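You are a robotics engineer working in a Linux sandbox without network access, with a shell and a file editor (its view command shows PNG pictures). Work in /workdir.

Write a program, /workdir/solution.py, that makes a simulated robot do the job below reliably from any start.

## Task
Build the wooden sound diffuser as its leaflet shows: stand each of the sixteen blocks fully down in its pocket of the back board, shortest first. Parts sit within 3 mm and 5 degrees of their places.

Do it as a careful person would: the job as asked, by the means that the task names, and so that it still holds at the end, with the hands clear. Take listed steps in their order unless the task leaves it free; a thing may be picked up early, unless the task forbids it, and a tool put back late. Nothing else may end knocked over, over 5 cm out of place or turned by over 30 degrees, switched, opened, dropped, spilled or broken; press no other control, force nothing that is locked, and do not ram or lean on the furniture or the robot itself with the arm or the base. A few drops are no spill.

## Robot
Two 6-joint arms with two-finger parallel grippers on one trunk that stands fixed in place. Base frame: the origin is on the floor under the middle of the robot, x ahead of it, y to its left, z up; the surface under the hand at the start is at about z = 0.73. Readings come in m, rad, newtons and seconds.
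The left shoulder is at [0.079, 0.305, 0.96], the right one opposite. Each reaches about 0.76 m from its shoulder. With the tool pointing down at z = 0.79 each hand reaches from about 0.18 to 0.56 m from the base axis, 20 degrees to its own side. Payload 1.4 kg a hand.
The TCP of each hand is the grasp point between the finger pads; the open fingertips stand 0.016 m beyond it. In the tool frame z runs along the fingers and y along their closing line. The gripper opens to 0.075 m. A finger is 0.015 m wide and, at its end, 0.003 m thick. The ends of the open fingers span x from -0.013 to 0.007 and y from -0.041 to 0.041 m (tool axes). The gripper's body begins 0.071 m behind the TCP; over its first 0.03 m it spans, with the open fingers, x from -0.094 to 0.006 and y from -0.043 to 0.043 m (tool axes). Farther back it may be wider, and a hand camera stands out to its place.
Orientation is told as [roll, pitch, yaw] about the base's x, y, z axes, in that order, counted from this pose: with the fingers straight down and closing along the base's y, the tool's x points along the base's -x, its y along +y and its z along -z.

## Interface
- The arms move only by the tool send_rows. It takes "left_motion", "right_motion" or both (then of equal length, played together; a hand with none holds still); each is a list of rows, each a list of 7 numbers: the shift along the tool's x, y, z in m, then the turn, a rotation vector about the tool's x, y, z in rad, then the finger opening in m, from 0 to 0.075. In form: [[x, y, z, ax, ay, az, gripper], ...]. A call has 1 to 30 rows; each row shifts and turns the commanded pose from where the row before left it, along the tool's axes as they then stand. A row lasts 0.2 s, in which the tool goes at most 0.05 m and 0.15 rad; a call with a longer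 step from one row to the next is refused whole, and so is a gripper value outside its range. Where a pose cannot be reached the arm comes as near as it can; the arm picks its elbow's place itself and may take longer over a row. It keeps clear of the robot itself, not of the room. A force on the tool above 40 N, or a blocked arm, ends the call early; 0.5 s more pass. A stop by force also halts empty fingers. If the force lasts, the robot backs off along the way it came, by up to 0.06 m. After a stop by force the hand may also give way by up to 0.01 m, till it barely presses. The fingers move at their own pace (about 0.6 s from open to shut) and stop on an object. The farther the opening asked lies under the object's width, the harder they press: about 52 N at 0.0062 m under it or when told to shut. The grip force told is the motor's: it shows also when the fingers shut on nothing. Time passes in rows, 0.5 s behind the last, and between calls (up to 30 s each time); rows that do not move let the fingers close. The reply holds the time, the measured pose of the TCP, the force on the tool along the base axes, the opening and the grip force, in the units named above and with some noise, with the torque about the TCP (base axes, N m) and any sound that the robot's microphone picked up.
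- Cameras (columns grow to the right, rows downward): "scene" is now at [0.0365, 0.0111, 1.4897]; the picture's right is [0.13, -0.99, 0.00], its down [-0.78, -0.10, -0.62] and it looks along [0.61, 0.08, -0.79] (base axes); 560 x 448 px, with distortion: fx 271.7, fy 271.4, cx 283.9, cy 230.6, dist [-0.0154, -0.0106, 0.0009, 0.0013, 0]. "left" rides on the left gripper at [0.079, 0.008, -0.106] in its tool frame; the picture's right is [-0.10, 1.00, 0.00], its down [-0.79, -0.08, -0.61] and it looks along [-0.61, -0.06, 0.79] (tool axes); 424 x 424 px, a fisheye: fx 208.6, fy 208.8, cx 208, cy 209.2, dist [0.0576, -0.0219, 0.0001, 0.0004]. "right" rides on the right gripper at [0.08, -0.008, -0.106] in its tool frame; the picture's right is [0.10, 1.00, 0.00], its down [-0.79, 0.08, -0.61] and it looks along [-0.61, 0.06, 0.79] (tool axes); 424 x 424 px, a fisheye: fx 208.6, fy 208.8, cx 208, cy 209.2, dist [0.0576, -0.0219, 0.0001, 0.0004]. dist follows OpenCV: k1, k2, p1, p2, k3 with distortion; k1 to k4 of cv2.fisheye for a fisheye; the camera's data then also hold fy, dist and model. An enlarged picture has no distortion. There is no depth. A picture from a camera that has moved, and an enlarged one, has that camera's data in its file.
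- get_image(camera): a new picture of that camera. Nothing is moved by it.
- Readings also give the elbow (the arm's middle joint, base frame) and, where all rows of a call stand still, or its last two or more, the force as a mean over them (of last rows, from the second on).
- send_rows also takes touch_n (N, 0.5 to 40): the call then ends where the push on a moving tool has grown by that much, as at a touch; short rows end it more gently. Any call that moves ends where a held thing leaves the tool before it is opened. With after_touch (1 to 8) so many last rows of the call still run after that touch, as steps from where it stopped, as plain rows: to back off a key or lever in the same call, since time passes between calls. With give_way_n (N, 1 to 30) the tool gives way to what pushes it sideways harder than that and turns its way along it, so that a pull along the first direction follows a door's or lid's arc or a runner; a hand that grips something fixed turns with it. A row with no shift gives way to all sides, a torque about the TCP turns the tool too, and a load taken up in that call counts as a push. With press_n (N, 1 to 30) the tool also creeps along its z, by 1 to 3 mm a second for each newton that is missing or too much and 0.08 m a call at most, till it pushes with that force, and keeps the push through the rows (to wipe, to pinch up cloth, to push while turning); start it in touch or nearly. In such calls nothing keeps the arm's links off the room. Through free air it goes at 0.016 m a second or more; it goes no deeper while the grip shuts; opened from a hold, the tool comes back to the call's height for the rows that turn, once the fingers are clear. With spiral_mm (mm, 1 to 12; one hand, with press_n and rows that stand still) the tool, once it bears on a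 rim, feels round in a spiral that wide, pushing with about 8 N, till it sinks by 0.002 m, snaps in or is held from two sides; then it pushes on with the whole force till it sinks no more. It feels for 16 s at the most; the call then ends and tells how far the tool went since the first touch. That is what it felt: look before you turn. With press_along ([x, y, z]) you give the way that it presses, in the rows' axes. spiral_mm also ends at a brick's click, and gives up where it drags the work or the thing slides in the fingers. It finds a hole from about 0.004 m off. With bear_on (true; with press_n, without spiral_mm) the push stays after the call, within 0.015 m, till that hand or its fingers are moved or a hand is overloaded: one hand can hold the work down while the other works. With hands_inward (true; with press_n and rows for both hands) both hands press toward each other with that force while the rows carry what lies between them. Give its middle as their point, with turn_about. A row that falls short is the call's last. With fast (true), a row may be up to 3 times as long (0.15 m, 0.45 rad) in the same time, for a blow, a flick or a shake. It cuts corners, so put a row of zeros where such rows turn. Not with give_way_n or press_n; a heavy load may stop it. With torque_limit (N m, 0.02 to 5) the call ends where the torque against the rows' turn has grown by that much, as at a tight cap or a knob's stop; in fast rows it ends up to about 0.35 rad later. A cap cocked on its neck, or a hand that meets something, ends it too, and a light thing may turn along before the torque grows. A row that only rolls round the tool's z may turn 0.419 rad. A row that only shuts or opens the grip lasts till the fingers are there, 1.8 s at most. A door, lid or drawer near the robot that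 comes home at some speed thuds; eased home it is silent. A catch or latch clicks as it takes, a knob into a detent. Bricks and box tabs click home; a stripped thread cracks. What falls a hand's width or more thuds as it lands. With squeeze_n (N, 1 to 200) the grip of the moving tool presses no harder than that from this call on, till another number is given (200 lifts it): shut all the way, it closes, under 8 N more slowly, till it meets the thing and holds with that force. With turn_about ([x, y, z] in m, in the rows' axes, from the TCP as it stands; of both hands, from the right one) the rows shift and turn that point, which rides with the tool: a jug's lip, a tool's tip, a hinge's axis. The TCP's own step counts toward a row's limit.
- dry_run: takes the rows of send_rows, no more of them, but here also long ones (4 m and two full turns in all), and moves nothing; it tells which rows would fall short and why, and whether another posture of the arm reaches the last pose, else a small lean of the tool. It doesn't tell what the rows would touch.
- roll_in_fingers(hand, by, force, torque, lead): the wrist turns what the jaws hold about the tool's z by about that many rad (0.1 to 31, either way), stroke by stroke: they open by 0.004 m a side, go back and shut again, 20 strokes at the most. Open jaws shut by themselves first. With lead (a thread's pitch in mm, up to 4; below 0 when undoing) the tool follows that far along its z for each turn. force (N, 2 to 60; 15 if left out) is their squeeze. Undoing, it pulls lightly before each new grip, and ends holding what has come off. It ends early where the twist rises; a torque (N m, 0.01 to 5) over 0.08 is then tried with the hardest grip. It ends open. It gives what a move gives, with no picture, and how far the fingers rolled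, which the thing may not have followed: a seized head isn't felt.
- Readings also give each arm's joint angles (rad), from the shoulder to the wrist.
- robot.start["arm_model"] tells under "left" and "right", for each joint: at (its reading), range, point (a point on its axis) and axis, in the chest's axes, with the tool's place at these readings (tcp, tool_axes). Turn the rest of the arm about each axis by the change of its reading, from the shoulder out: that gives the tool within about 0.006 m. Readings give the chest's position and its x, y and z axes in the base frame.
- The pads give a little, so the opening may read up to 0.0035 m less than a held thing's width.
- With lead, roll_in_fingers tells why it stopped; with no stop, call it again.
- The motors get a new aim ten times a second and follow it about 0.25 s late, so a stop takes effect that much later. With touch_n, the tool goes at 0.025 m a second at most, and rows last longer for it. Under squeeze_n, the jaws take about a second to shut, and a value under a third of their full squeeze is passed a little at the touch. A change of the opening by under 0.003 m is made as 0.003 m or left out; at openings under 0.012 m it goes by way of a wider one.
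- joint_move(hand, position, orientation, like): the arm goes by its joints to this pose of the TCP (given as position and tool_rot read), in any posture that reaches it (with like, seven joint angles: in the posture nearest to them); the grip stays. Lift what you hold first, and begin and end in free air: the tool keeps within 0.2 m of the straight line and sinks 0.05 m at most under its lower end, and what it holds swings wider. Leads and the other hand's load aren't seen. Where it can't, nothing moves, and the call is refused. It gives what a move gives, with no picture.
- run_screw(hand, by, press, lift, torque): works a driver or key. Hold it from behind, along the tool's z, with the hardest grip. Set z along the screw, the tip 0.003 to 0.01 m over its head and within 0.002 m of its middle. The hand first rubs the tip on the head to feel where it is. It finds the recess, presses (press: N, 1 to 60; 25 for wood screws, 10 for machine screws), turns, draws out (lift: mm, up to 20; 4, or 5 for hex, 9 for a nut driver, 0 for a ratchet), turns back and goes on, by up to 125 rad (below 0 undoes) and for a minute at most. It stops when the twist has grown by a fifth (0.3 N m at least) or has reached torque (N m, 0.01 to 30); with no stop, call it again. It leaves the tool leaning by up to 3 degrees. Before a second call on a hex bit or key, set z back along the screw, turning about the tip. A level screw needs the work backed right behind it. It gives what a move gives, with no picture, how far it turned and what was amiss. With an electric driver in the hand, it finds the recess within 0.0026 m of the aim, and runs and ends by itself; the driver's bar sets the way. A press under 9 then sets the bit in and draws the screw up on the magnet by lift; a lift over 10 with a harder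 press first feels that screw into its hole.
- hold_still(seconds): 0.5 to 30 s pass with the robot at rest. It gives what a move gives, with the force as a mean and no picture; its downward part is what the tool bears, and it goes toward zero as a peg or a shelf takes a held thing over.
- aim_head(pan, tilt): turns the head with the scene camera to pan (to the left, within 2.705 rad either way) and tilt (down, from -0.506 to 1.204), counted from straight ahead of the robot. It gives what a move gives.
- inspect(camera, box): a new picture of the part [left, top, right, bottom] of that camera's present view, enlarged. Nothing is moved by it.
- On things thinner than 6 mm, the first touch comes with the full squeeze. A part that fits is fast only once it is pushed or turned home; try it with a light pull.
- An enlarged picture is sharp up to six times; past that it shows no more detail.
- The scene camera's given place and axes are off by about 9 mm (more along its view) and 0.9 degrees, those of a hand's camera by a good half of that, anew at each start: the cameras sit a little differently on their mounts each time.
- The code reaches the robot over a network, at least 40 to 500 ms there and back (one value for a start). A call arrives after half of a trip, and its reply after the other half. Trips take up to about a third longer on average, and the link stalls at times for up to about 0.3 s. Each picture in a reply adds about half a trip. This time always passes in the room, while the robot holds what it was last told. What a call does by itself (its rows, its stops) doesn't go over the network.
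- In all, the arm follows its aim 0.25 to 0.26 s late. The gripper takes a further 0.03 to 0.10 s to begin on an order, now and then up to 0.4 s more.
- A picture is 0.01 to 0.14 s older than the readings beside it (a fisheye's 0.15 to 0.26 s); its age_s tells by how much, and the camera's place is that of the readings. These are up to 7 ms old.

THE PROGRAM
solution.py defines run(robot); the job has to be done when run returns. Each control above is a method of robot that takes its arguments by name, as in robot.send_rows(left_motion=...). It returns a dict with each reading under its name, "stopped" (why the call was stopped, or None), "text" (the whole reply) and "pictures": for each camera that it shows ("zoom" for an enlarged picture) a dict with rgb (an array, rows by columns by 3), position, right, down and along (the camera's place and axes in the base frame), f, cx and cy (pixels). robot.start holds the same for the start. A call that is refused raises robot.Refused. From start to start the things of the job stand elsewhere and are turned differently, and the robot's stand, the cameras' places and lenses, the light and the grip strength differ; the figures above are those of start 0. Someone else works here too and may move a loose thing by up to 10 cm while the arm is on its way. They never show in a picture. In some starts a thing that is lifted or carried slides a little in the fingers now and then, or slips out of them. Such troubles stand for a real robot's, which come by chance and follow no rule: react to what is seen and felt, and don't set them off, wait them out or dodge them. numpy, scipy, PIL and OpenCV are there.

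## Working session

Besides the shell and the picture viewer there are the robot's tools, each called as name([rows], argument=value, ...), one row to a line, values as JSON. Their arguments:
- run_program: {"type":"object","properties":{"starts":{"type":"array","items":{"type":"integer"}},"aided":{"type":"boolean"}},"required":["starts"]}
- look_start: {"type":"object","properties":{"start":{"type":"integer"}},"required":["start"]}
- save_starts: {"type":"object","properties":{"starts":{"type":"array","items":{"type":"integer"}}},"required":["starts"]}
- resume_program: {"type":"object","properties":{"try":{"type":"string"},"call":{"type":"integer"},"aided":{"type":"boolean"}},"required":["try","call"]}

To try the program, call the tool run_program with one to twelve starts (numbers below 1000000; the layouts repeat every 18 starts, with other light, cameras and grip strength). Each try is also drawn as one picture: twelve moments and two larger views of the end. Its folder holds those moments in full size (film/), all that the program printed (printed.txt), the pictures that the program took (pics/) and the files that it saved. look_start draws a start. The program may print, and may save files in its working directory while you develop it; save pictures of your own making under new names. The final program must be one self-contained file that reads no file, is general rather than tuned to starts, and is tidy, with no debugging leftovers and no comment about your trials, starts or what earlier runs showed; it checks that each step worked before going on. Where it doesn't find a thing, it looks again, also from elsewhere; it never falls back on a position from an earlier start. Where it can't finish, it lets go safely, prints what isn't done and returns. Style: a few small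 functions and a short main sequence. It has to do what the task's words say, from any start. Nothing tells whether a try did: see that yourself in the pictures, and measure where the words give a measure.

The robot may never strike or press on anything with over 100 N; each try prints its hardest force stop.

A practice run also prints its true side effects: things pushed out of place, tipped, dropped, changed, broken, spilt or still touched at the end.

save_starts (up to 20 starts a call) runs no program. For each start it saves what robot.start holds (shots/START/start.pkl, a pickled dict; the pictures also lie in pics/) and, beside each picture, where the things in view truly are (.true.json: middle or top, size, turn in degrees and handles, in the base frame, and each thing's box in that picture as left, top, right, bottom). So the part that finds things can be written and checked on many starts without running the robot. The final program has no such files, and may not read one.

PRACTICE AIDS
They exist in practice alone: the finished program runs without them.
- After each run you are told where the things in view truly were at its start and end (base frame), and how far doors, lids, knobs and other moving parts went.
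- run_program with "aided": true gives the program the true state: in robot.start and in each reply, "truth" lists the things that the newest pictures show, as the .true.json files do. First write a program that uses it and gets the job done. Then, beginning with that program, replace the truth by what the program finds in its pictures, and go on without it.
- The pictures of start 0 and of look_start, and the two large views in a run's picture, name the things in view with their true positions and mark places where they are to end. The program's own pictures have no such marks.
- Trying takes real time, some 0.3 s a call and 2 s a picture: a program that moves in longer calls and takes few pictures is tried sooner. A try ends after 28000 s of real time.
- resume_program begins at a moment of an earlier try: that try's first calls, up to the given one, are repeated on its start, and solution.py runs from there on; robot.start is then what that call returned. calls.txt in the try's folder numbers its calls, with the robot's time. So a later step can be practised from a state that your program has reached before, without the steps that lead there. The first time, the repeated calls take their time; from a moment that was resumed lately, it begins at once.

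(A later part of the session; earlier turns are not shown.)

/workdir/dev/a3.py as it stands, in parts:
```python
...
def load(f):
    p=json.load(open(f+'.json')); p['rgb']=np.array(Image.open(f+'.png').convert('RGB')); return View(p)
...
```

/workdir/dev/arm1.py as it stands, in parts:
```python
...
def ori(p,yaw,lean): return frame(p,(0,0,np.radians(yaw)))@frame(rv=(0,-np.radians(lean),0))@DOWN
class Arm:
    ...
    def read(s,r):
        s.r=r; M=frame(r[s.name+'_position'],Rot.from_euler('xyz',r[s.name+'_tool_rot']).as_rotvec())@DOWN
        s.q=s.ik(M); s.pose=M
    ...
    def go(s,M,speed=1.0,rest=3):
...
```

View /workdir/dev/m0.png

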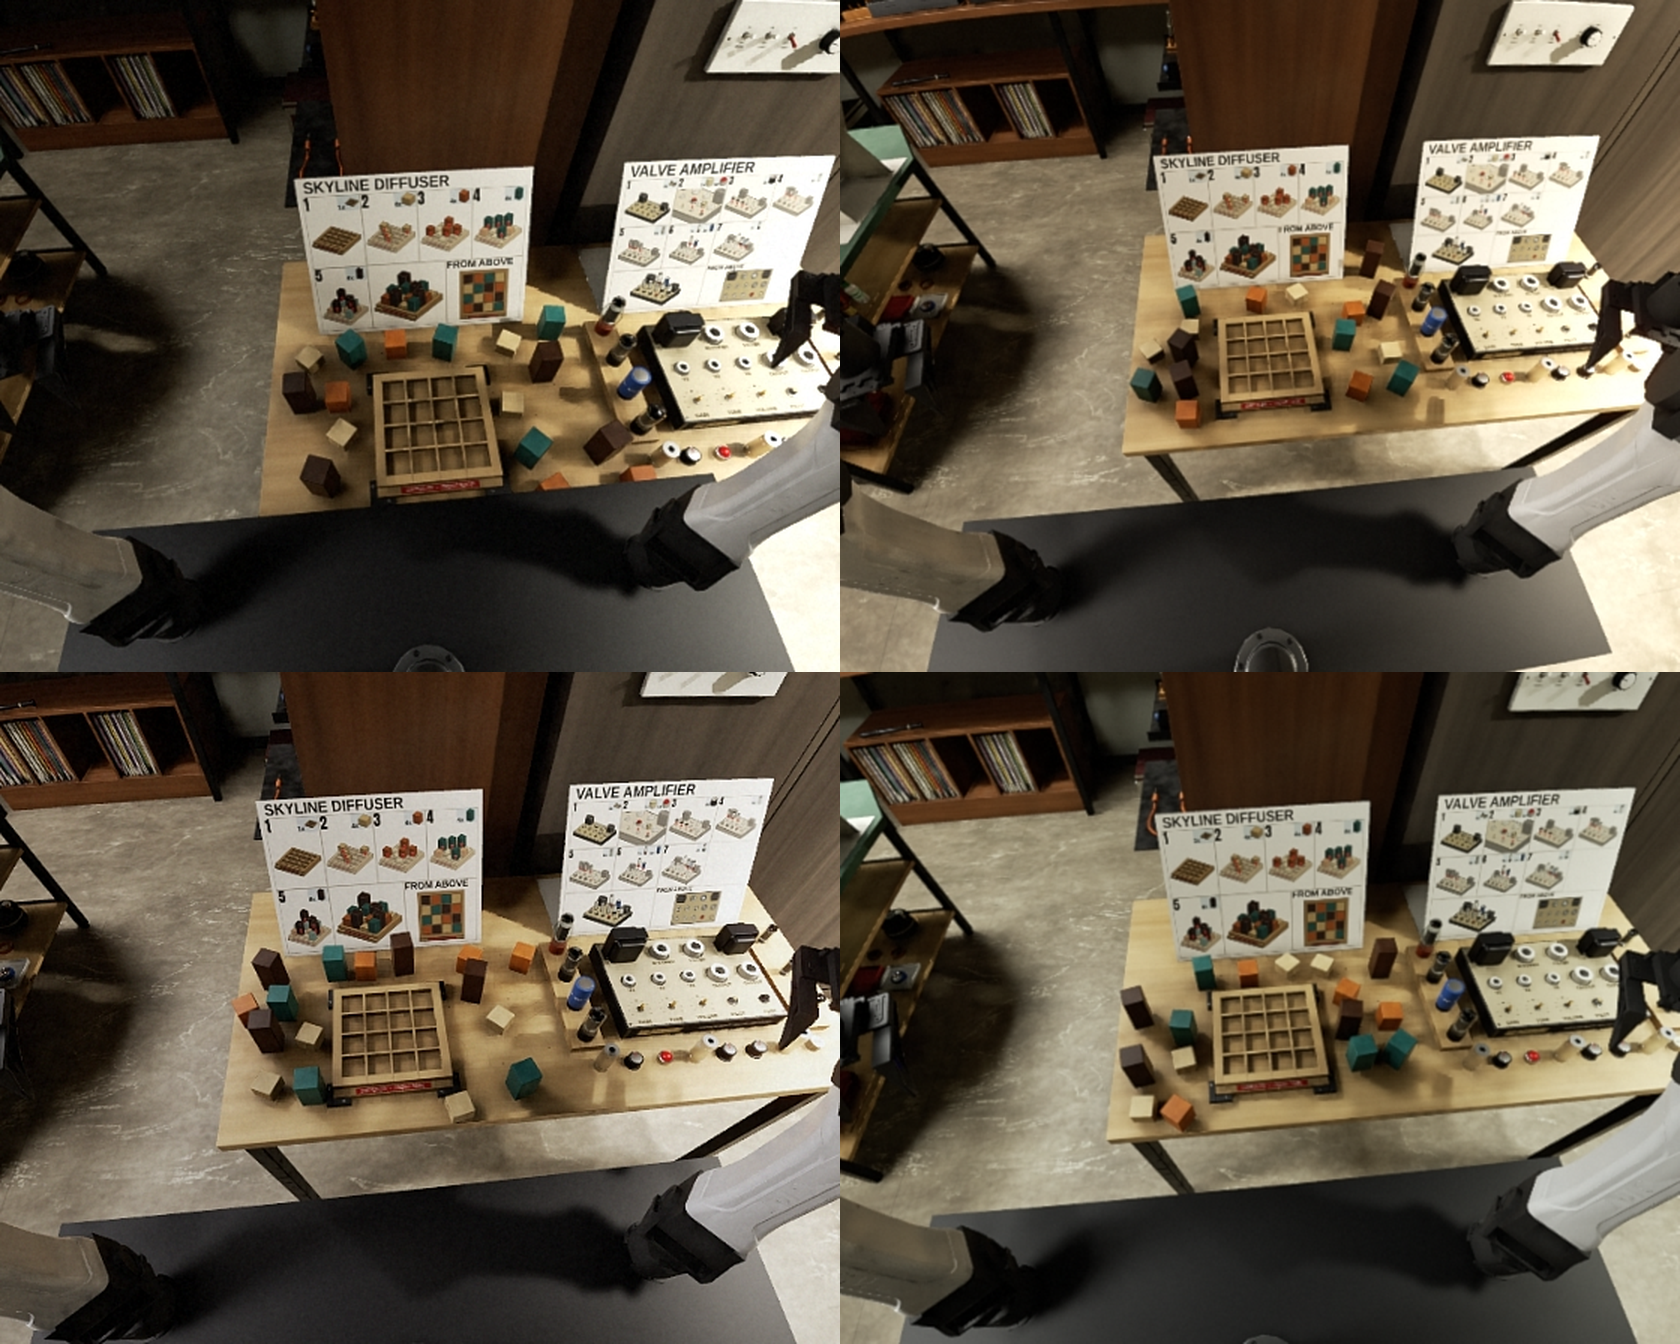

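View /workdir/dev/m1.png

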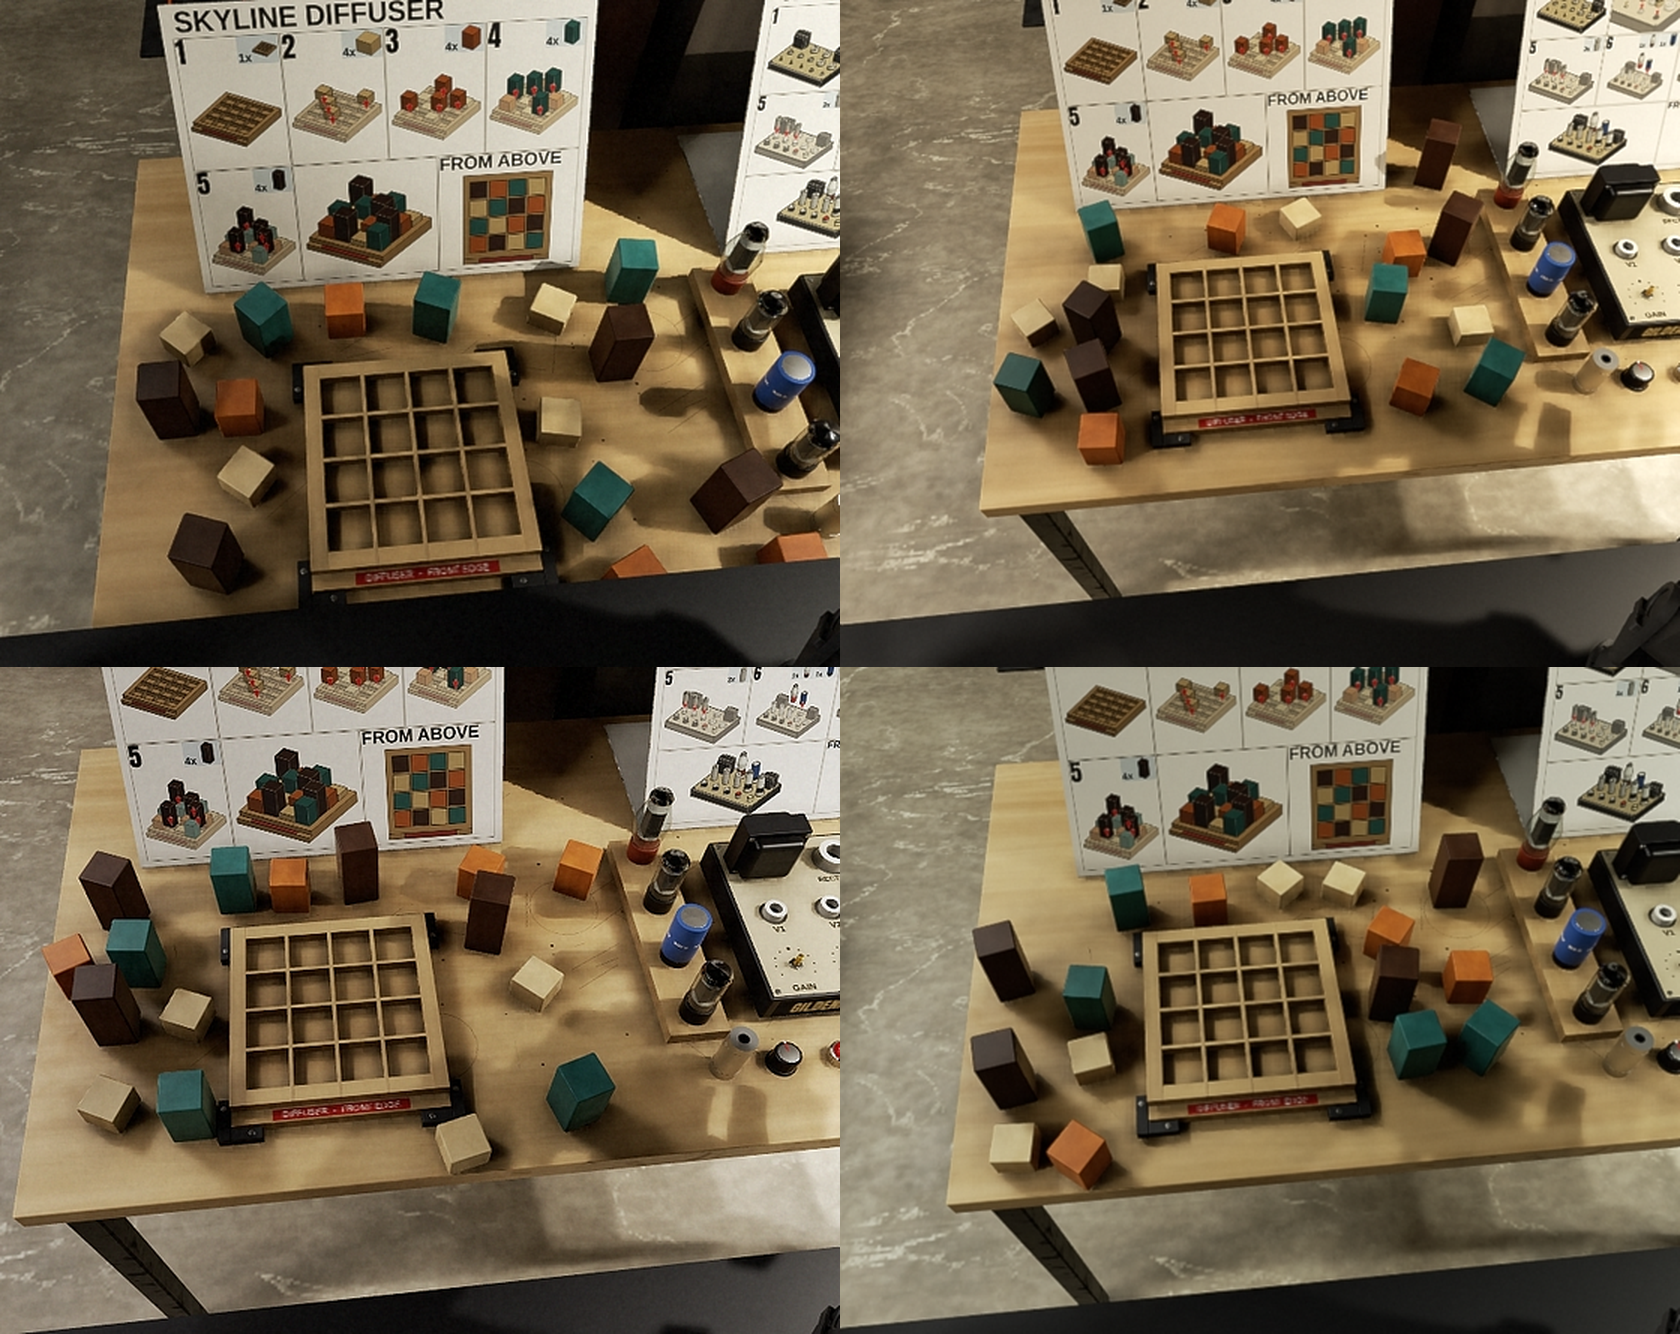

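View /workdir/dev/m2.png

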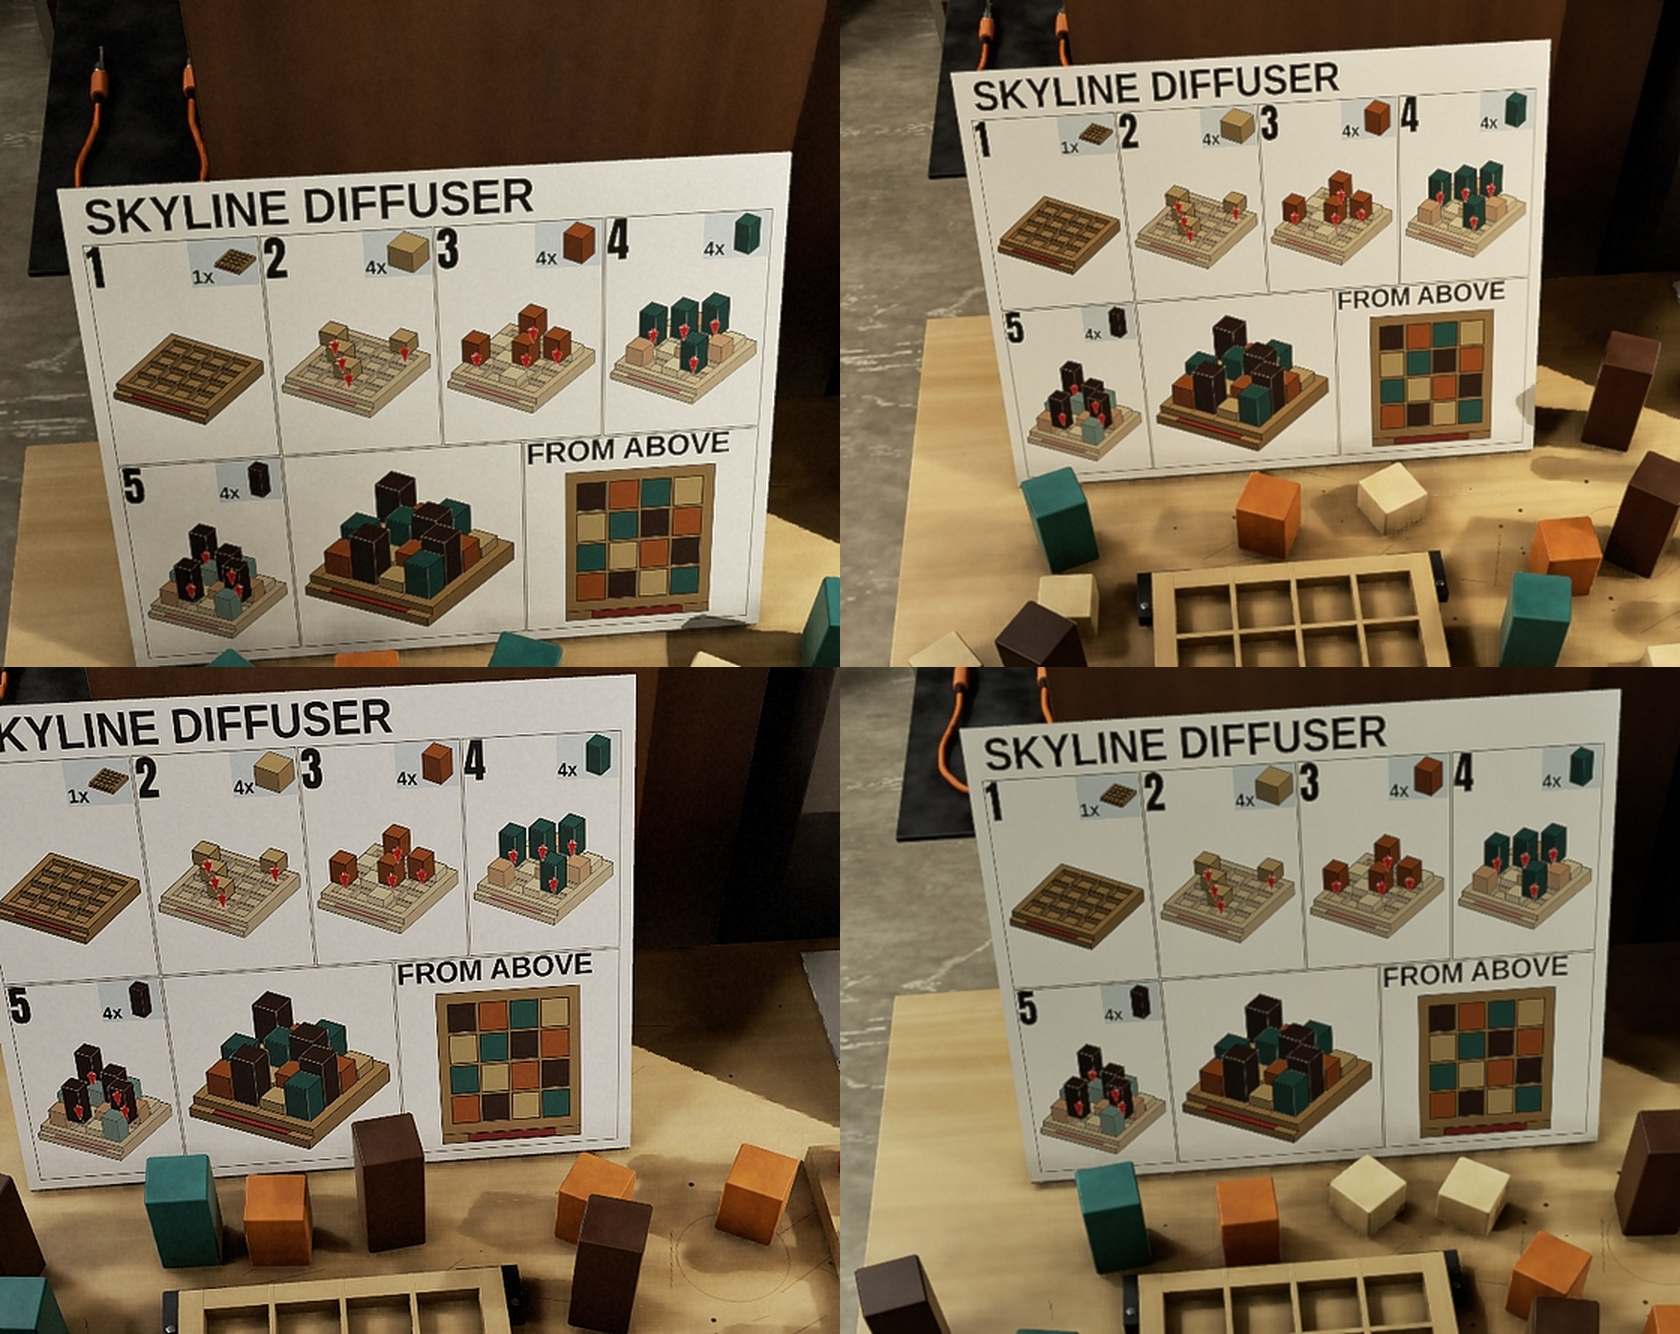

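```bash
cd /workdir && ls -la --time-style=full-iso runs/007_start*/calls.txt runs/007_start*/pics/000_scene.png | awk '{print $7,$9}'; cat runs/007_start16/calls.txt | cut -c1-200; python3 - <<'E'
import json,pickle
s=pickle.load(open('shots/4/start.pkl','rb'))
print(s.keys())
print(open('shots/4/pics/000_scene.true.json').read()[:700])
E
cat runs/007_start16/pics/006_zoom.json; cat runs/007_start16/pics/005_scene.json; cat dev/a8.py | head -50
```

```text
00:00:00.000000000 runs/007_start16/calls.txt
00:00:00.000000000 runs/007_start16/pics/000_scene.png
00:00:00.000000000 runs/007_start3/calls.txt
00:00:00.000000000 runs/007_start3/pics/000_scene.png
00:00:00.000000000 runs/007_start4/calls.txt
00:00:00.000000000 runs/007_start4/pics/000_scene.png
00:00:00.000000000 runs/007_start9/calls.txt
00:00:00.000000000 runs/007_start9/pics/000_scene.png
1 1.6 s send_rows
2 4.1 s send_rows
3 5.3 s aim_head
4 5.3 s get_image
5 5.4 s inspect
6 5.5 s inspect
7 5.6 s inspect
8 5.7 s inspect
dict_keys(['stopped', 'text', 'time', 'left_position', 'left_tool_rot', 'left_force', 'left_torque', 'left_finger_gap', 'left_grasp_force', 'left_joint angles', 'left_elbow', 'right_position', 'right_tool_rot', 'right_force', 'right_torque', 'right_finger_gap', 'right_grasp_force', 'right_joint angles', 'right_elbow', 'chest position', 'chest axes', 'head pan, tilt', 'pictures', 'arm_model'])
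{"time_s": 0.0, "things": [{"name": "pale diffuser block", "centre": [0.344, -0.193, 0.745], "size": [0.04, 0.04, 0.03], "yaw": -12.0, "tilt": 0, "foot_top_z": [0.73, 0.76], "box": [299, 211, 316, 230]}, {"name": "pale diffuser block", "centre": [0.474, 0.177, 0.745], "size": [0.04, 0.04, 0.03], "yaw": 137.0, "tilt": 0, "foot_top_z": [0.73, 0.76], "box": [155, 207, 177, 228]}, {"name": "pale diffuser block", "centre": [0.315, 0.114, 0.745], "size": [0.04, 0.04, 0.03], "yaw": -38.0, "tilt": 0, "foot_top_z": [0.73, 0.76], "box": [188, 252, 211, 273]}, {"name": "pale diffuser block", "centre": [0.476, -0.212, 0.745], "size": [0.04, 0.04, 0.03], "yaw": -31.0, "tilt": 0, "foot_top_z": [0.73, 0.76
{"position": [0.0303, -0.0077, 1.4821], "right": [-0.1, -0.995, 0.0], "down": [-0.8367, 0.0841, -0.5412], "along": [0.5385, -0.0541, -0.8409], "f": 478.3, "cx": 269.2, "cy": 209.1, "age_s": 0.033}{"position": [0.0303, -0.0077, 1.4821], "right": [-0.1, -0.995, 0.0], "down": [-0.8367, 0.0841, -0.5412], "along": [0.5385, -0.0541, -0.8409], "f": 261.2, "cx": 283.9, "cy": 230.6, "fy": 260.9, "dist": [-0.0154, -0.0106, 0.0009, 0.0013, 0], "model": "radial", "age_s": 0.043}import sys,json,pickle; sys.path.insert(0,'dev')
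from vis0 import *
from scipy.optimize import least_squares
L=pickle.load(open('runs/006_start0/log.pkl','rb'))
def contour(v):
    m=(v.rgb.mean(2)<0.42*np.percentile(v.rgb.mean(2),70)).astype(np.uint8); return m
# inner front tip corners picked in the two 6x pictures
ims=[]
for i in (4,5):
    v=View(L[i][-1]); ims.append(cv2.resize((255*(v.raw/255.)**0.6).astype(np.uint8)[60:200,130:270],None,fx=5,fy=5,interpolation=cv2.INTER_CUBIC))
cv2.imwrite('dev/z.png',np.hstack(ims)[...,::-1])
mount=inv(L[4][2])@View(L[4][-1]).pose
px={4:(198.0,96.5),5:(199.5,139.5)}
def res(t):
    o=[]
    for i,s in((4,-1),(5,1)):
        v=View(L[i][-1]); o+=list(v.px(apply(inv(frame(t)@mount),np.array([0.006,s*0.0375,0.0155])))-px[i])
    return o
r=least_squares(res,[0,0,0],x_scale=1e-3); print(r.x,r.fun); M=frame(r.x)@mount
for i,s in((4,-1),(5,1)):
    v=View(L[i][-1]); g=v.rgb.mean(2)
    for row in range(int(px[i][1])+2,420,22):
        p=g[row]; x0=int(px[i][0]+s*(5+(row-px[i][1])*0.3)); out=[]
        for d,ax,val in((-s,1,s*0.0375),(s,0,0.007)):
            x=x0
            while 3<x<420 and p[x]<p[x0]+14: x+=d
            th=(p[x0]+p[x+2*d])/2
            while 3<x<420 and p[x]<th: x+=d
            xx=x-d*(p[x]-th)/(p[x]-p[x-d]+1e-9)
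            ray=M[:3,:3]@np.r_[(np.array([xx,row])-v.c)/v.f,1]; out.append((M[:3,3]+ray*(val-M[ax,3])/ray[ax])*1e3)
        print(s,row,np.round(out[0],1),np.round(out[1],1))
```

```bash
cd /workdir && cp dev/arm1.py solution.py && sed -i "s/^        print('%.1f'%s.r\['time'\].*$//" solution.py && cat >> solution.py <<'E'
def proj(p,X):
    d=np.array(X)-p['position']; return np.stack([p['cx']+p['f']*(d@p['right'])/(d@p['along']), p['cy']+p['f']*(d@p['down'])/(d@p['along'])],-1)
def run(robot):
    R=Arm(robot,'right'); L=Arm(robot,'left'); log=[]
    L.go(ori([.27,.45,1.0],20,0),rest=0); R.go(ori([.25,-.52,1.0],-30,0),rest=0)
    robot.aim_head(pan=0.0,tilt=1.0)
    r=robot.get_image(camera='scene'); p=r['pictures']['scene']; log.append(('scene',None,p,r.get('truth')))
    for X,w in [([.45,-.06,.78],150),([.43,.08,.77],105),([.43,-.2,.77],105),([.7,-.03,.85],90)]:
        u,v=proj(p,X); r=robot.inspect(camera='scene',box=[int(u-w),int(v-w*.8),int(u+w),int(v+w*.8)]); log.append(('zoom',None,r['pictures']['zoom'],r.get('truth')))
    for A,s,park in ((L,1,ori([.27,.45,1.0],20,0)),(R,-1,ori([.25,-.52,1.0],-30,0))):
        for M in (ori([.48,s*.2-.04,.92],0,20),ori([.42,-.04,.92],-s*40,15),ori([.3,s*.2-.04,.94],-s*70,0)):
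            A.go(M,rest=3); r=robot.inspect(camera=A.name,box=[90,60,330,300]); log.append((A.name,A.pose,r['pictures']['zoom'],r.get('truth')))
        A.go(park,rest=0)
    pickle.dump(log,open('log.pkl','wb'))
E
```

```text
(no output)
```

run_program(starts=[0,1,2,3,4,5,6,7,8], aided=true)

```text
start 0: the program ran to its end; ended at 39 s after 22 calls; force stops 0; side effects: none; picture: runs/008_start0/film.png
truly, at the start (base frame, m): pale diffuser block middle [0.551, -0.213, 0.745], turned 97.0 degrees; pale diffuser block middle [0.586, -0.146, 0.745], turned -133.0 degrees; pale diffuser block middle [0.306, 0.13, 0.745], turned -100.0 degrees; pale diffuser block middle [0.592, -0.324, 0.745], turned 144.0 degrees; orange diffuser block middle [0.592, 0.196, 0.755], turned 45.0 degrees; orange diffuser block middle [0.454, -0.336, 0.755], turned 69.0 degrees; orange diffuser block middle [0.293, -0.2, 0.755], turned 63.0 degrees; orange diffuser block middle [0.327, 0.224, 0.755], turned -82.0 degrees; teal diffuser block middle [0.488, 0.133, 0.765], turned -56.0 degrees; teal diffuser block middle [0.46, -0.266, 0.765], turned -25.0 degrees; teal diffuser block middle [0.319, -0.296, 0.765], turned 146.0 degrees; teal diffuser block middle [0.494, 0.214, 0.765], turned 100.0 degrees; dark diffuser block middle [0.376, -0.213, 0.775], turned -95.0 degrees; dark diffuser block middle [0.562, 0.122, 0.775], turned -144.0 degrees; dark diffuser block middle [0.378, 0.118, 0.775], turned 22.0 degrees; dark diffuser block middle [0.574, 0.005, 0.775], turned -111.0 degrees
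truly, at the end (base frame, m): pale diffuser block middle [0.551, -0.213, 0.745], turned 97.0 degrees; pale diffuser block middle [0.586, -0.146, 0.745], turned -133.0 degrees; pale diffuser block middle [0.306, 0.13, 0.745], turned -100.0 degrees; pale diffuser block middle [0.592, -0.324, 0.745], turned 144.0 degrees; orange diffuser block middle [0.592, 0.196, 0.755], turned 45.0 degrees; orange diffuser block middle [0.454, -0.336, 0.755], turned 69.0 degrees; orange diffuser block middle [0.293, -0.2, 0.755], turned 63.0 degrees; orange diffuser block middle [0.327, 0.224, 0.755], turned -82.0 degrees; teal diffuser block middle [0.488, 0.133, 0.765], turned -56.0 degrees; teal diffuser block middle [0.46, -0.266, 0.765], turned -25.0 degrees; teal diffuser block middle [0.319, -0.296, 0.765], turned 146.0 degrees; teal diffuser block middle [0.494, 0.214, 0.765], turned 100.0 degrees; dark diffuser block middle [0.376, -0.213, 0.775], turned -95.0 degrees; dark diffuser block middle [0.562, 0.122, 0.775], turned -144.0 degrees; dark diffuser block middle [0.378, 0.118, 0.775], turned 22.0 degrees; dark diffuser block middle [0.574, 0.005, 0.775], turned -111.0 degrees

start 1: the program ran to its end; ended at 35 s after 22 calls; force stops 0; side effects: none; picture: runs/008_start1/film.png
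truly, at the start (base frame, m): pale diffuser block middle [0.568, -0.334, 0.745], turned 166.0 degrees; pale diffuser block middle [0.431, 0.109, 0.745], turned -92.0 degrees; pale diffuser block middle [0.412, 0.19, 0.745], turned 89.0 degrees; pale diffuser block middle [0.594, -0.21, 0.745], turned -98.0 degrees; orange diffuser block middle [0.592, 0.147, 0.755], turned -146.0 degrees; orange diffuser block middle [0.304, -0.29, 0.755], turned -137.0 degrees; orange diffuser block middle [0.519, -0.205, 0.755], turned 3.0 degrees; orange diffuser block middle [0.588, 0.033, 0.755], turned -59.0 degrees; teal diffuser block middle [0.456, -0.235, 0.765], turned -161.0 degrees; teal diffuser block middle [0.379, -0.21, 0.765], turned 20.0 degrees; teal diffuser block middle [0.293, -0.212, 0.765], turned -73.0 degrees; teal diffuser block middle [0.302, 0.122, 0.765], turned 1.0 degrees; dark diffuser block middle [0.422, -0.32, 0.775], turned 14.0 degrees; dark diffuser block middle [0.362, 0.126, 0.775], turned 78.0 degrees; dark diffuser block middle [0.493, 0.133, 0.775], turned 8.0 degrees; dark diffuser block middle [0.567, -0.086, 0.775], turned -100.0 degrees
truly, at the end (base frame, m): pale diffuser block middle [0.568, -0.334, 0.745], turned 166.0 degrees; pale diffuser block middle [0.431, 0.109, 0.745], turned -92.0 degrees; pale diffuser block middle [0.412, 0.19, 0.745], turned 89.0 degrees; pale diffuser block middle [0.594, -0.21, 0.745], turned -98.0 degrees; orange diffuser block middle [0.592, 0.147, 0.755], turned -146.0 degrees; orange diffuser block middle [0.304, -0.29, 0.755], turned -137.0 degrees; orange diffuser block middle [0.519, -0.205, 0.755], turned 3.0 degrees; orange diffuser block middle [0.588, 0.033, 0.755], turned -59.0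 degrees; teal diffuser block middle [0.456, -0.235, 0.765], turned -161.0 degrees; teal diffuser block middle [0.379, -0.21, 0.765], turned 20.0 degrees; teal diffuser block middle [0.293, -0.212, 0.765], turned -73.0 degrees; teal diffuser block middle [0.302, 0.122, 0.765], turned 1.0 degrees; dark diffuser block middle [0.422, -0.32, 0.775], turned 14.0 degrees; dark diffuser block middle [0.362, 0.126, 0.775], turned 78.0 degrees; dark diffuser block middle [0.493, 0.133, 0.775], turned 8.0 degrees; dark diffuser block middle [0.567, -0.086, 0.775], turned -100.0 degrees

start 2: the program ran to its end; ended at 36 s after 22 calls; force stops 0; side effects: none; picture: runs/008_start2/film.png
truly, at the start (base frame, m): pale diffuser block middle [0.576, -0.211, 0.745], turned 51.0 degrees; pale diffuser block middle [0.398, 0.113, 0.745], turned 101.0 degrees; pale diffuser block middle [0.587, 0.103, 0.745], turned -160.0 degrees; pale diffuser block middle [0.59, -0.318, 0.745], turned -164.0 degrees; orange diffuser block middle [0.476, 0.185, 0.755], turned -71.0 degrees; orange diffuser block middle [0.462, -0.213, 0.755], turned 164.0 degrees; orange diffuser block middle [0.326, -0.32, 0.755], turned 143.0 degrees; orange diffuser block middle [0.374, 0.205, 0.755], turned 32.0 degrees; teal diffuser block middle [0.581, 0.0, 0.765], turned 51.0 degrees; teal diffuser block middle [0.378, -0.228, 0.765], turned 175.0 degrees; teal diffuser block middle [0.298, -0.247, 0.765], turned -53.0 degrees; teal diffuser block middle [0.503, 0.112, 0.765], turned 3.0 degrees; dark diffuser block middle [0.429, -0.311, 0.775], turned -15.0 degrees; dark diffuser block middle [0.275, 0.12, 0.775], turned -173.0 degrees; dark diffuser block middle [0.266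, 0.194, 0.775], turned 179.0 degrees; dark diffuser block middle [0.585, -0.085, 0.775], turned -91.0 degrees
truly, at the end (base frame, m): pale diffuser block middle [0.576, -0.211, 0.745], turned 51.0 degrees; pale diffuser block middle [0.398, 0.113, 0.745], turned 101.0 degrees; pale diffuser block middle [0.587, 0.103, 0.745], turned -160.0 degrees; pale diffuser block middle [0.59, -0.318, 0.745], turned -164.0 degrees; orange diffuser block middle [0.476, 0.185, 0.755], turned -71.0 degrees; orange diffuser block middle [0.462, -0.213, 0.755], turned 164.0 degrees; orange diffuser block middle [0.326, -0.32, 0.755], turned 143.0 degrees; orange diffuser block middle [0.374, 0.205, 0.755], turned 32.0 degrees; teal diffuser block middle [0.581, 0.0, 0.765], turned 51.0 degrees; teal diffuser block middle [0.378, -0.228, 0.765], turned 175.0 degrees; teal diffuser block middle [0.298, -0.247, 0.765], turned -53.0 degrees; teal diffuser block middle [0.503, 0.112, 0.765], turned 3.0 degrees; dark diffuser block middle [0.429, -0.311, 0.775], turned -15.0 degrees; dark diffuser block middle [0.275, 0.12, 0.775], turned -173.0 degrees; dark diffuser block middle [0.266, 0.194, 0.775], turned 179.0 degrees; dark diffuser block middle [0.585, -0.085, 0.775], turned -91.0 degrees

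start 3: the program ran to its end; ended at 41 s after 22 calls; force stops 0; side effects: none; picture: runs/008_start3/film.png
truly, at the start (base frame, m): pale diffuser block middle [0.314, -0.106, 0.745], turned -77.0 degrees; pale diffuser block middle [0.477, 0.15, 0.745], turned -114.0 degrees; pale diffuser block middle [0.387, 0.221, 0.745], turned -116.0 degrees; pale diffuser block middle [0.48, -0.207, 0.745], turned 136.0 degrees; orange diffuser block middle [0.541, 0.267, 0.755], turned 25.0 degrees; orange diffuser block middle [0.622, -0.17, 0.755], turned -32.0 degrees; orange diffuser block middle [0.619, -0.28, 0.755], turned -120.0 degrees; orange diffuser block middle [0.627, 0.041, 0.755], turned -95.0 degrees; teal diffuser block middle [0.544, 0.2, 0.765], turned -96.0 degrees; teal diffuser block middle [0.367, 0.143, 0.765], turned -180.0 degrees; teal diffuser block middle [0.345, -0.219, 0.765], turned -73.0 degrees; teal diffuser block middle [0.632, 0.101, 0.765], turned -1.0 degrees; dark diffuser block middle [0.553, -0.166, 0.775], turned -19.0 degrees; dark diffuser block middle [0.477, 0.222, 0.775], turned -90.0 degrees; dark diffuser block middle [0.615, 0.224, 0.775], turned 66.0 degrees; dark diffuser block middle [0.634, -0.034, 0.775], turned -83.0 degrees
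truly, at the end (base frame, m): pale diffuser block middle [0.314, -0.106, 0.745], turned -77.0 degrees; pale diffuser block middle [0.477, 0.15, 0.745], turned -114.0 degrees; pale diffuser block middle [0.387, 0.221, 0.745], turned -116.0 degrees; pale diffuser block middle [0.48, -0.207, 0.745], turned 136.0 degrees; orange diffuser block middle [0.541, 0.267, 0.755], turned 25.0 degrees; orange diffuser block middle [0.622, -0.17, 0.755], turned -32.0 degrees; orange diffuser block middle [0.619, -0.28, 0.755], turned -120.0 degrees; orange diffuser block middle [0.627, 0.041, 0.755], turned -95.0 degrees; teal diffuser block middle [0.544, 0.2, 0.765], turned -96.0 degrees; teal diffuser block middle [0.367, 0.143, 0.765], turned -180.0 degrees; teal diffuser block middle [0.345, -0.219, 0.765], turned -73.0 degrees; teal diffuser block middle [0.632, 0.101, 0.765], turned -1.0 degrees; dark diffuser block middle [0.553, -0.166, 0.775], turned -19.0 degrees; dark diffuser block middle [0.477, 0.222, 0.775], turned -90.0 degrees; dark diffuser block middle [0.615, 0.224, 0.775], turned 66.0 degrees; dark diffuser block middle [0.634, -0.034, 0.775], turned -83.0 degrees

start 4: the program ran to its end; ended at 37 s after 22 calls; force stops 0; side effects: none; picture: runs/008_start4/film.png
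truly, at the start (base frame, m): pale diffuser block middle [0.344, -0.193, 0.745], turned -12.0 degrees; pale diffuser block middle [0.474, 0.177, 0.745], turned 137.0 degrees; pale diffuser block middle [0.315, 0.114, 0.745], turned -38.0 degrees; pale diffuser block middle [0.476, -0.212, 0.745], turned -31.0 degrees; orange diffuser block middle [0.383, 0.12, 0.755], turned -91.0 degrees; orange diffuser block middle [0.182, -0.228, 0.755], turned -156.0 degrees; orange diffuser block middle [0.185, -0.373, 0.755], turned 0.0 degrees; orange diffuser block middle [0.488, 0.011, 0.755], turned -90.0 degrees; teal diffuser block middle [0.477, -0.085, 0.765], turned 156.0 degrees; teal diffuser block middle [0.504, -0.301, 0.765], turned 82.0 degrees; teal diffuser block middle [0.253, -0.206, 0.765], turned -138.0 degrees; teal diffuser block middle [0.477, 0.094, 0.765], turned 132.0 degrees; dark diffuser block middle [0.248, -0.331, 0.775], turned 111.0 degrees; dark diffuser block middle [0.387, 0.185, 0.775], turned -88.0 degrees; dark diffuser block middle [0.234, 0.143, 0.775], turned -19.0 degrees; dark diffuser block middle [0.411, -0.264, 0.775], turned -179.0 degrees
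truly, at the end (base frame, m): pale diffuser block middle [0.344, -0.193, 0.745], turned -12.0 degrees; pale diffuser block middle [0.474, 0.177, 0.745], turned 137.0 degrees; pale diffuser block middle [0.315, 0.114, 0.745], turned -38.0 degrees; pale diffuser block middle [0.476, -0.212, 0.745], turned -31.0 degrees; orange diffuser block middle [0.383, 0.12, 0.755], turned -91.0 degrees; orange diffuser block middle [0.182, -0.228, 0.755], turned -156.0 degrees; orange diffuser block middle [0.185, -0.373, 0.755], turned 0.0 degrees; orange diffuser block middle [0.488, 0.011, 0.755], turned -90.0 degrees; teal diffuser block middle [0.477, -0.085, 0.765], turned 156.0 degrees; teal diffuser block middle [0.504, -0.301, 0.765], turned 82.0 degrees; teal diffuser block middle [0.253, -0.206, 0.765], turned -138.0 degrees; teal diffuser block middle [0.477, 0.094, 0.765], turned 132.0 degrees; dark diffuser block middle [0.248, -0.331, 0.775], turned 111.0 degrees; dark diffuser block middle [0.387, 0.185, 0.775], turned -88.0 degrees; dark diffuser block middle [0.234, 0.143, 0.775], turned -19.0 degrees; dark diffuser block middle [0.411, -0.264, 0.775], turned -179.0 degrees

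start 5: the program ran to its end; ended at 37 s after 22 calls; force stops 0; side effects: none; picture: runs/008_start5/film.png
truly, at the start (base frame, m): pale diffuser block middle [0.509, -0.295, 0.745], turned -60.0 degrees; pale diffuser block middle [0.574, 0.223, 0.745], turned 75.0 degrees; pale diffuser block middle [0.358, 0.205, 0.745], turned -104.0 degrees; pale diffuser block middle [0.597, -0.168, 0.745], turned -97.0 degrees; orange diffuser block middle [0.566, 0.002, 0.755], turned 174.0 degrees; orange diffuser block middle [0.292, -0.369, 0.755], turned -105.0 degrees; orange diffuser block middle [0.3, -0.217, 0.755], turned -162.0 degrees; orange diffuser block middle [0.589, -0.238, 0.755], turned -112.0 degrees; teal diffuser block middle [0.487, 0.113, 0.765], turned -81.0 degrees; teal diffuser block middle [0.404, -0.32, 0.765], turned -71.0 degrees; teal diffuser block middle [0.292, -0.299, 0.765], turned 33.0 degrees; teal diffuser block middle [0.588, 0.097, 0.765], turned 132.0 degrees; dark diffuser block middle [0.432, -0.233, 0.775], turned -106.0 degrees; dark diffuser block middle [0.452, 0.209, 0.775], turned -87.0 degrees; dark diffuser block middle [0.286, 0.117, 0.775], turned 84.0 degrees; dark diffuser block middle [0.589, -0.081, 0.775], turned -122.0 degrees
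truly, at the end (base frame, m): pale diffuser block middle [0.509, -0.295, 0.745], turned -60.0 degrees; pale diffuser block middle [0.574, 0.223, 0.745], turned 75.0 degrees; pale diffuser block middle [0.358, 0.205, 0.745], turned -104.0 degrees; pale diffuser block middle [0.597, -0.168, 0.745], turned -97.0 degrees; orange diffuser block middle [0.566, 0.002, 0.755], turned 174.0 degrees; orange diffuser block middle [0.292, -0.369, 0.755], turned -105.0 degrees; orange diffuser block middle [0.3, -0.217, 0.755], turned -162.0 degrees; orange diffuser block middle [0.589, -0.238, 0.755], turned -112.0 degrees; teal diffuser block middle [0.487, 0.113, 0.765], turned -81.0 degrees; teal diffuser block middle [0.404, -0.32, 0.765], turned -71.0 degrees; teal diffuser block middle [0.292, -0.299, 0.765], turned 33.0 degrees; teal diffuser block middle [0.588, 0.097, 0.765], turned 132.0 degrees; dark diffuser block middle [0.432, -0.233, 0.775], turned -106.0 degrees; dark diffuser block middle [0.452, 0.209, 0.775], turned -87.0 degrees; dark diffuser block middle [0.286, 0.117, 0.775], turned 84.0 degrees; dark diffuser block middle [0.589, -0.081, 0.775], turned -122.0 degrees

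start 6: the program ran to its end; ended at 39 s after 22 calls; force stops 0; side effects: none; picture: runs/008_start6/film.png
truly, at the start (base frame, m): pale diffuser block middle [0.45, -0.273, 0.745], turned -147.0 degrees; pale diffuser block middle [0.469, 0.2, 0.745], turned -80.0 degrees; pale diffuser block middle [0.283, 0.119, 0.745], turned 66.0 degrees; pale diffuser block middle [0.372, -0.305, 0.745], turned -65.0 degrees; orange diffuser block middle [0.307, 0.186, 0.755], turned 5.0 degrees; orange diffuser block middle [0.358, -0.208, 0.755], turned -90.0 degrees; orange diffuser block middle [0.241, -0.206, 0.755], turned 5.0 degrees; orange diffuser block middle [0.5, 0.12, 0.755], turned -126.0 degrees; teal diffuser block middle [0.537, 0.203, 0.765], turned 98.0 degrees; teal diffuser block middle [0.226, -0.295, 0.765], turned -60.0 degrees; teal diffuser block middle [0.297, -0.276, 0.765], turned 112.0 degrees; teal diffuser block middle [0.52, 0.002, 0.765], turned 22.0 degrees; dark diffuser block middle [0.465, -0.193, 0.775], turned 111.0 degrees; dark diffuser block middle [0.378, 0.193, 0.775], turned 26.0 degrees; dark diffuser block middle [0.428, 0.129, 0.775], turned 171.0 degrees; dark diffuser block middle [0.529, -0.274, 0.775], turned 56.0 degrees
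truly, at the end (base frame, m): pale diffuser block middle [0.45, -0.273, 0.745], turned -147.0 degrees; pale diffuser block middle [0.469, 0.2, 0.745], turned -80.0 degrees; pale diffuser block middle [0.283, 0.119, 0.745], turned 66.0 degrees; pale diffuser block middle [0.372, -0.305, 0.745], turned -65.0 degrees; orange diffuser block middle [0.307, 0.186, 0.755], turned 5.0 degrees; orange diffuser block middle [0.358, -0.208, 0.755], turned -90.0 degrees; orange diffuser block middle [0.241, -0.206, 0.755], turned 5.0 degrees; orange diffuser block middle [0.5, 0.12, 0.755], turned -126.0 degrees; teal diffuser block middle [0.537, 0.203, 0.765], turned 98.0 degrees; teal diffuser block middle [0.226, -0.295, 0.765], turned -60.0 degrees; teal diffuser block middle [0.297, -0.276, 0.765], turned 112.0 degrees; teal diffuser block middle [0.52, 0.002, 0.765], turned 22.0 degrees; dark diffuser block middle [0.465, -0.193, 0.775], turned 111.0 degrees; dark diffuser block middle [0.378, 0.193, 0.775], turned 26.0 degrees; dark diffuser block middle [0.428, 0.129, 0.775], turned 171.0 degrees; dark diffuser block middle [0.529, -0.274, 0.775], turned 56.0 degrees

start 7: the program ran to its end; ended at 35 s after 22 calls; force stops 0; side effects: none; picture: runs/008_start7/film.png
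truly, at the start (base frame, m): pale diffuser block middle [0.578, -0.244, 0.745], turned 151.0 degrees; pale diffuser block middle [0.437, 0.209, 0.745], turned -83.0 degrees; pale diffuser block middle [0.357, 0.221, 0.745], turned -162.0 degrees; pale diffuser block middle [0.659, -0.317, 0.745], turned 123.0 degrees; orange diffuser block middle [0.521, 0.203, 0.755], turned -74.0 degrees; orange diffuser block middle [0.471, -0.326, 0.755], turned -179.0 degrees; orange diffuser block middle [0.274, -0.352, 0.755], turned -114.0 degrees; orange diffuser block middle [0.435, 0.102, 0.755], turned -108.0 degrees; teal diffuser block middle [0.5, 0.113, 0.765], turned -87.0 degrees; teal diffuser block middle [0.482, -0.246, 0.765], turned 165.0 degrees; teal diffuser block middle [0.298, -0.23, 0.765], turned -140.0 degrees; teal diffuser block middle [0.585, 0.097, 0.765], turned 177.0 degrees; dark diffuser block middle [0.392, -0.211, 0.775], turned -177.0 degrees; dark diffuser block middle [0.599, 0.172, 0.775], turned -9.0 degrees; dark diffuser block middle [0.338, 0.147, 0.775], turned 55.0 degrees; dark diffuser block middle [0.575, -0.012, 0.775], turned 6.0 degrees
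truly, at the end (base frame, m): pale diffuser block middle [0.578, -0.244, 0.745], turned 151.0 degrees; pale diffuser block middle [0.437, 0.209, 0.745], turned -83.0 degrees; pale diffuser block middle [0.357, 0.221, 0.745], turned -162.0 degrees; pale diffuser block middle [0.659, -0.317, 0.745], turned 123.0 degrees; orange diffuser block middle [0.521, 0.203, 0.755], turned -74.0 degrees; orange diffuser block middle [0.471, -0.326, 0.755], turned -179.0 degrees; orange diffuser block middle [0.274, -0.352, 0.755], turned -114.0 degrees; orange diffuser block middle [0.435, 0.102, 0.755], turned -108.0 degrees; teal diffuser block middle [0.5, 0.113, 0.765], turned -87.0 degrees; teal diffuser block middle [0.482, -0.246, 0.765], turned 165.0 degrees; teal diffuser block middle [0.298, -0.23, 0.765], turned -140.0 degrees; teal diffuser block middle [0.585, 0.097, 0.765], turned 177.0 degrees; dark diffuser block middle [0.392, -0.211, 0.775], turned -177.0 degrees; dark diffuser block middle [0.599, 0.172, 0.775], turned -9.0 degrees; dark diffuser block middle [0.338, 0.147, 0.775], turned 55.0 degrees; dark diffuser block middle [0.575, -0.012, 0.775], turned 6.0 degrees

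start 8: the program ran to its end; ended at 43 s after 22 calls; force stops 0; side effects: none; picture: runs/008_start8/film.png
truly, at the start (base frame, m): pale diffuser block middle [0.585, 0.03, 0.745], turned -11.0 degrees; pale diffuser block middle [0.429, 0.215, 0.745], turned -21.0 degrees; pale diffuser block middle [0.331, 0.118, 0.745], turned -131.0 degrees; pale diffuser block middle [0.577, -0.272, 0.745], turned -105.0 degrees; orange diffuser block middle [0.496, 0.128, 0.755], turned -55.0 degrees; orange diffuser block middle [0.591, -0.133, 0.755], turned -3.0 degrees; orange diffuser block middle [0.322, -0.204, 0.755], turned 178.0 degrees; orange diffuser block middle [0.564, -0.053, 0.755], turned -1.0 degrees; teal diffuser block middle [0.659, 0.221, 0.765], turned -128.0 degrees; teal diffuser block middle [0.29, -0.368, 0.765], turned 36.0 degrees; teal diffuser block middle [0.306, -0.299, 0.765], turned 113.0 degrees; teal diffuser block middle [0.602, 0.094, 0.765], turned -90.0 degrees; dark diffuser block middle [0.504, -0.269, 0.775], turned -141.0 degrees; dark diffuser block middle [0.405, 0.152, 0.775], turned -92.0 degrees; dark diffuser block middle [0.342, 0.202, 0.775], turned -13.0 degrees; dark diffuser block middle [0.596, 0.152, 0.775], turned -98.0 degrees
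truly, at the end (base frame, m): pale diffuser block middle [0.585, 0.03, 0.745], turned -11.0 degrees; pale diffuser block middle [0.429, 0.215, 0.745], turned -21.0 degrees; pale diffuser block middle [0.331, 0.118, 0.745], turned -131.0 degrees; pale diffuser block middle [0.577, -0.272, 0.745], turned -105.0 degrees; orange diffuser block middle [0.496, 0.128, 0.755], turned -55.0 degrees; orange diffuser block middle [0.591, -0.133, 0.755], turned -3.0 degrees; orange diffuser block middle [0.322, -0.204, 0.755], turned 178.0 degrees; orange diffuser block middle [0.564, -0.053, 0.755], turned -1.0 degrees; teal diffuser block middle [0.659, 0.221, 0.765], turned -128.0 degrees; teal diffuser block middle [0.29, -0.368, 0.765], turned 36.0 degrees; teal diffuser block middle [0.306, -0.299, 0.765], turned 113.0 degrees; teal diffuser block middle [0.602, 0.094, 0.765], turned -90.0 degrees; dark diffuser block middle [0.504, -0.269, 0.775], turned -141.0 degrees; dark diffuser block middle [0.405, 0.152, 0.775], turned -92.0 degrees; dark diffuser block middle [0.342, 0.202, 0.775], turned -13.0 degrees; dark diffuser block middle [0.596, 0.152, 0.775], turned -98.0 degrees
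```

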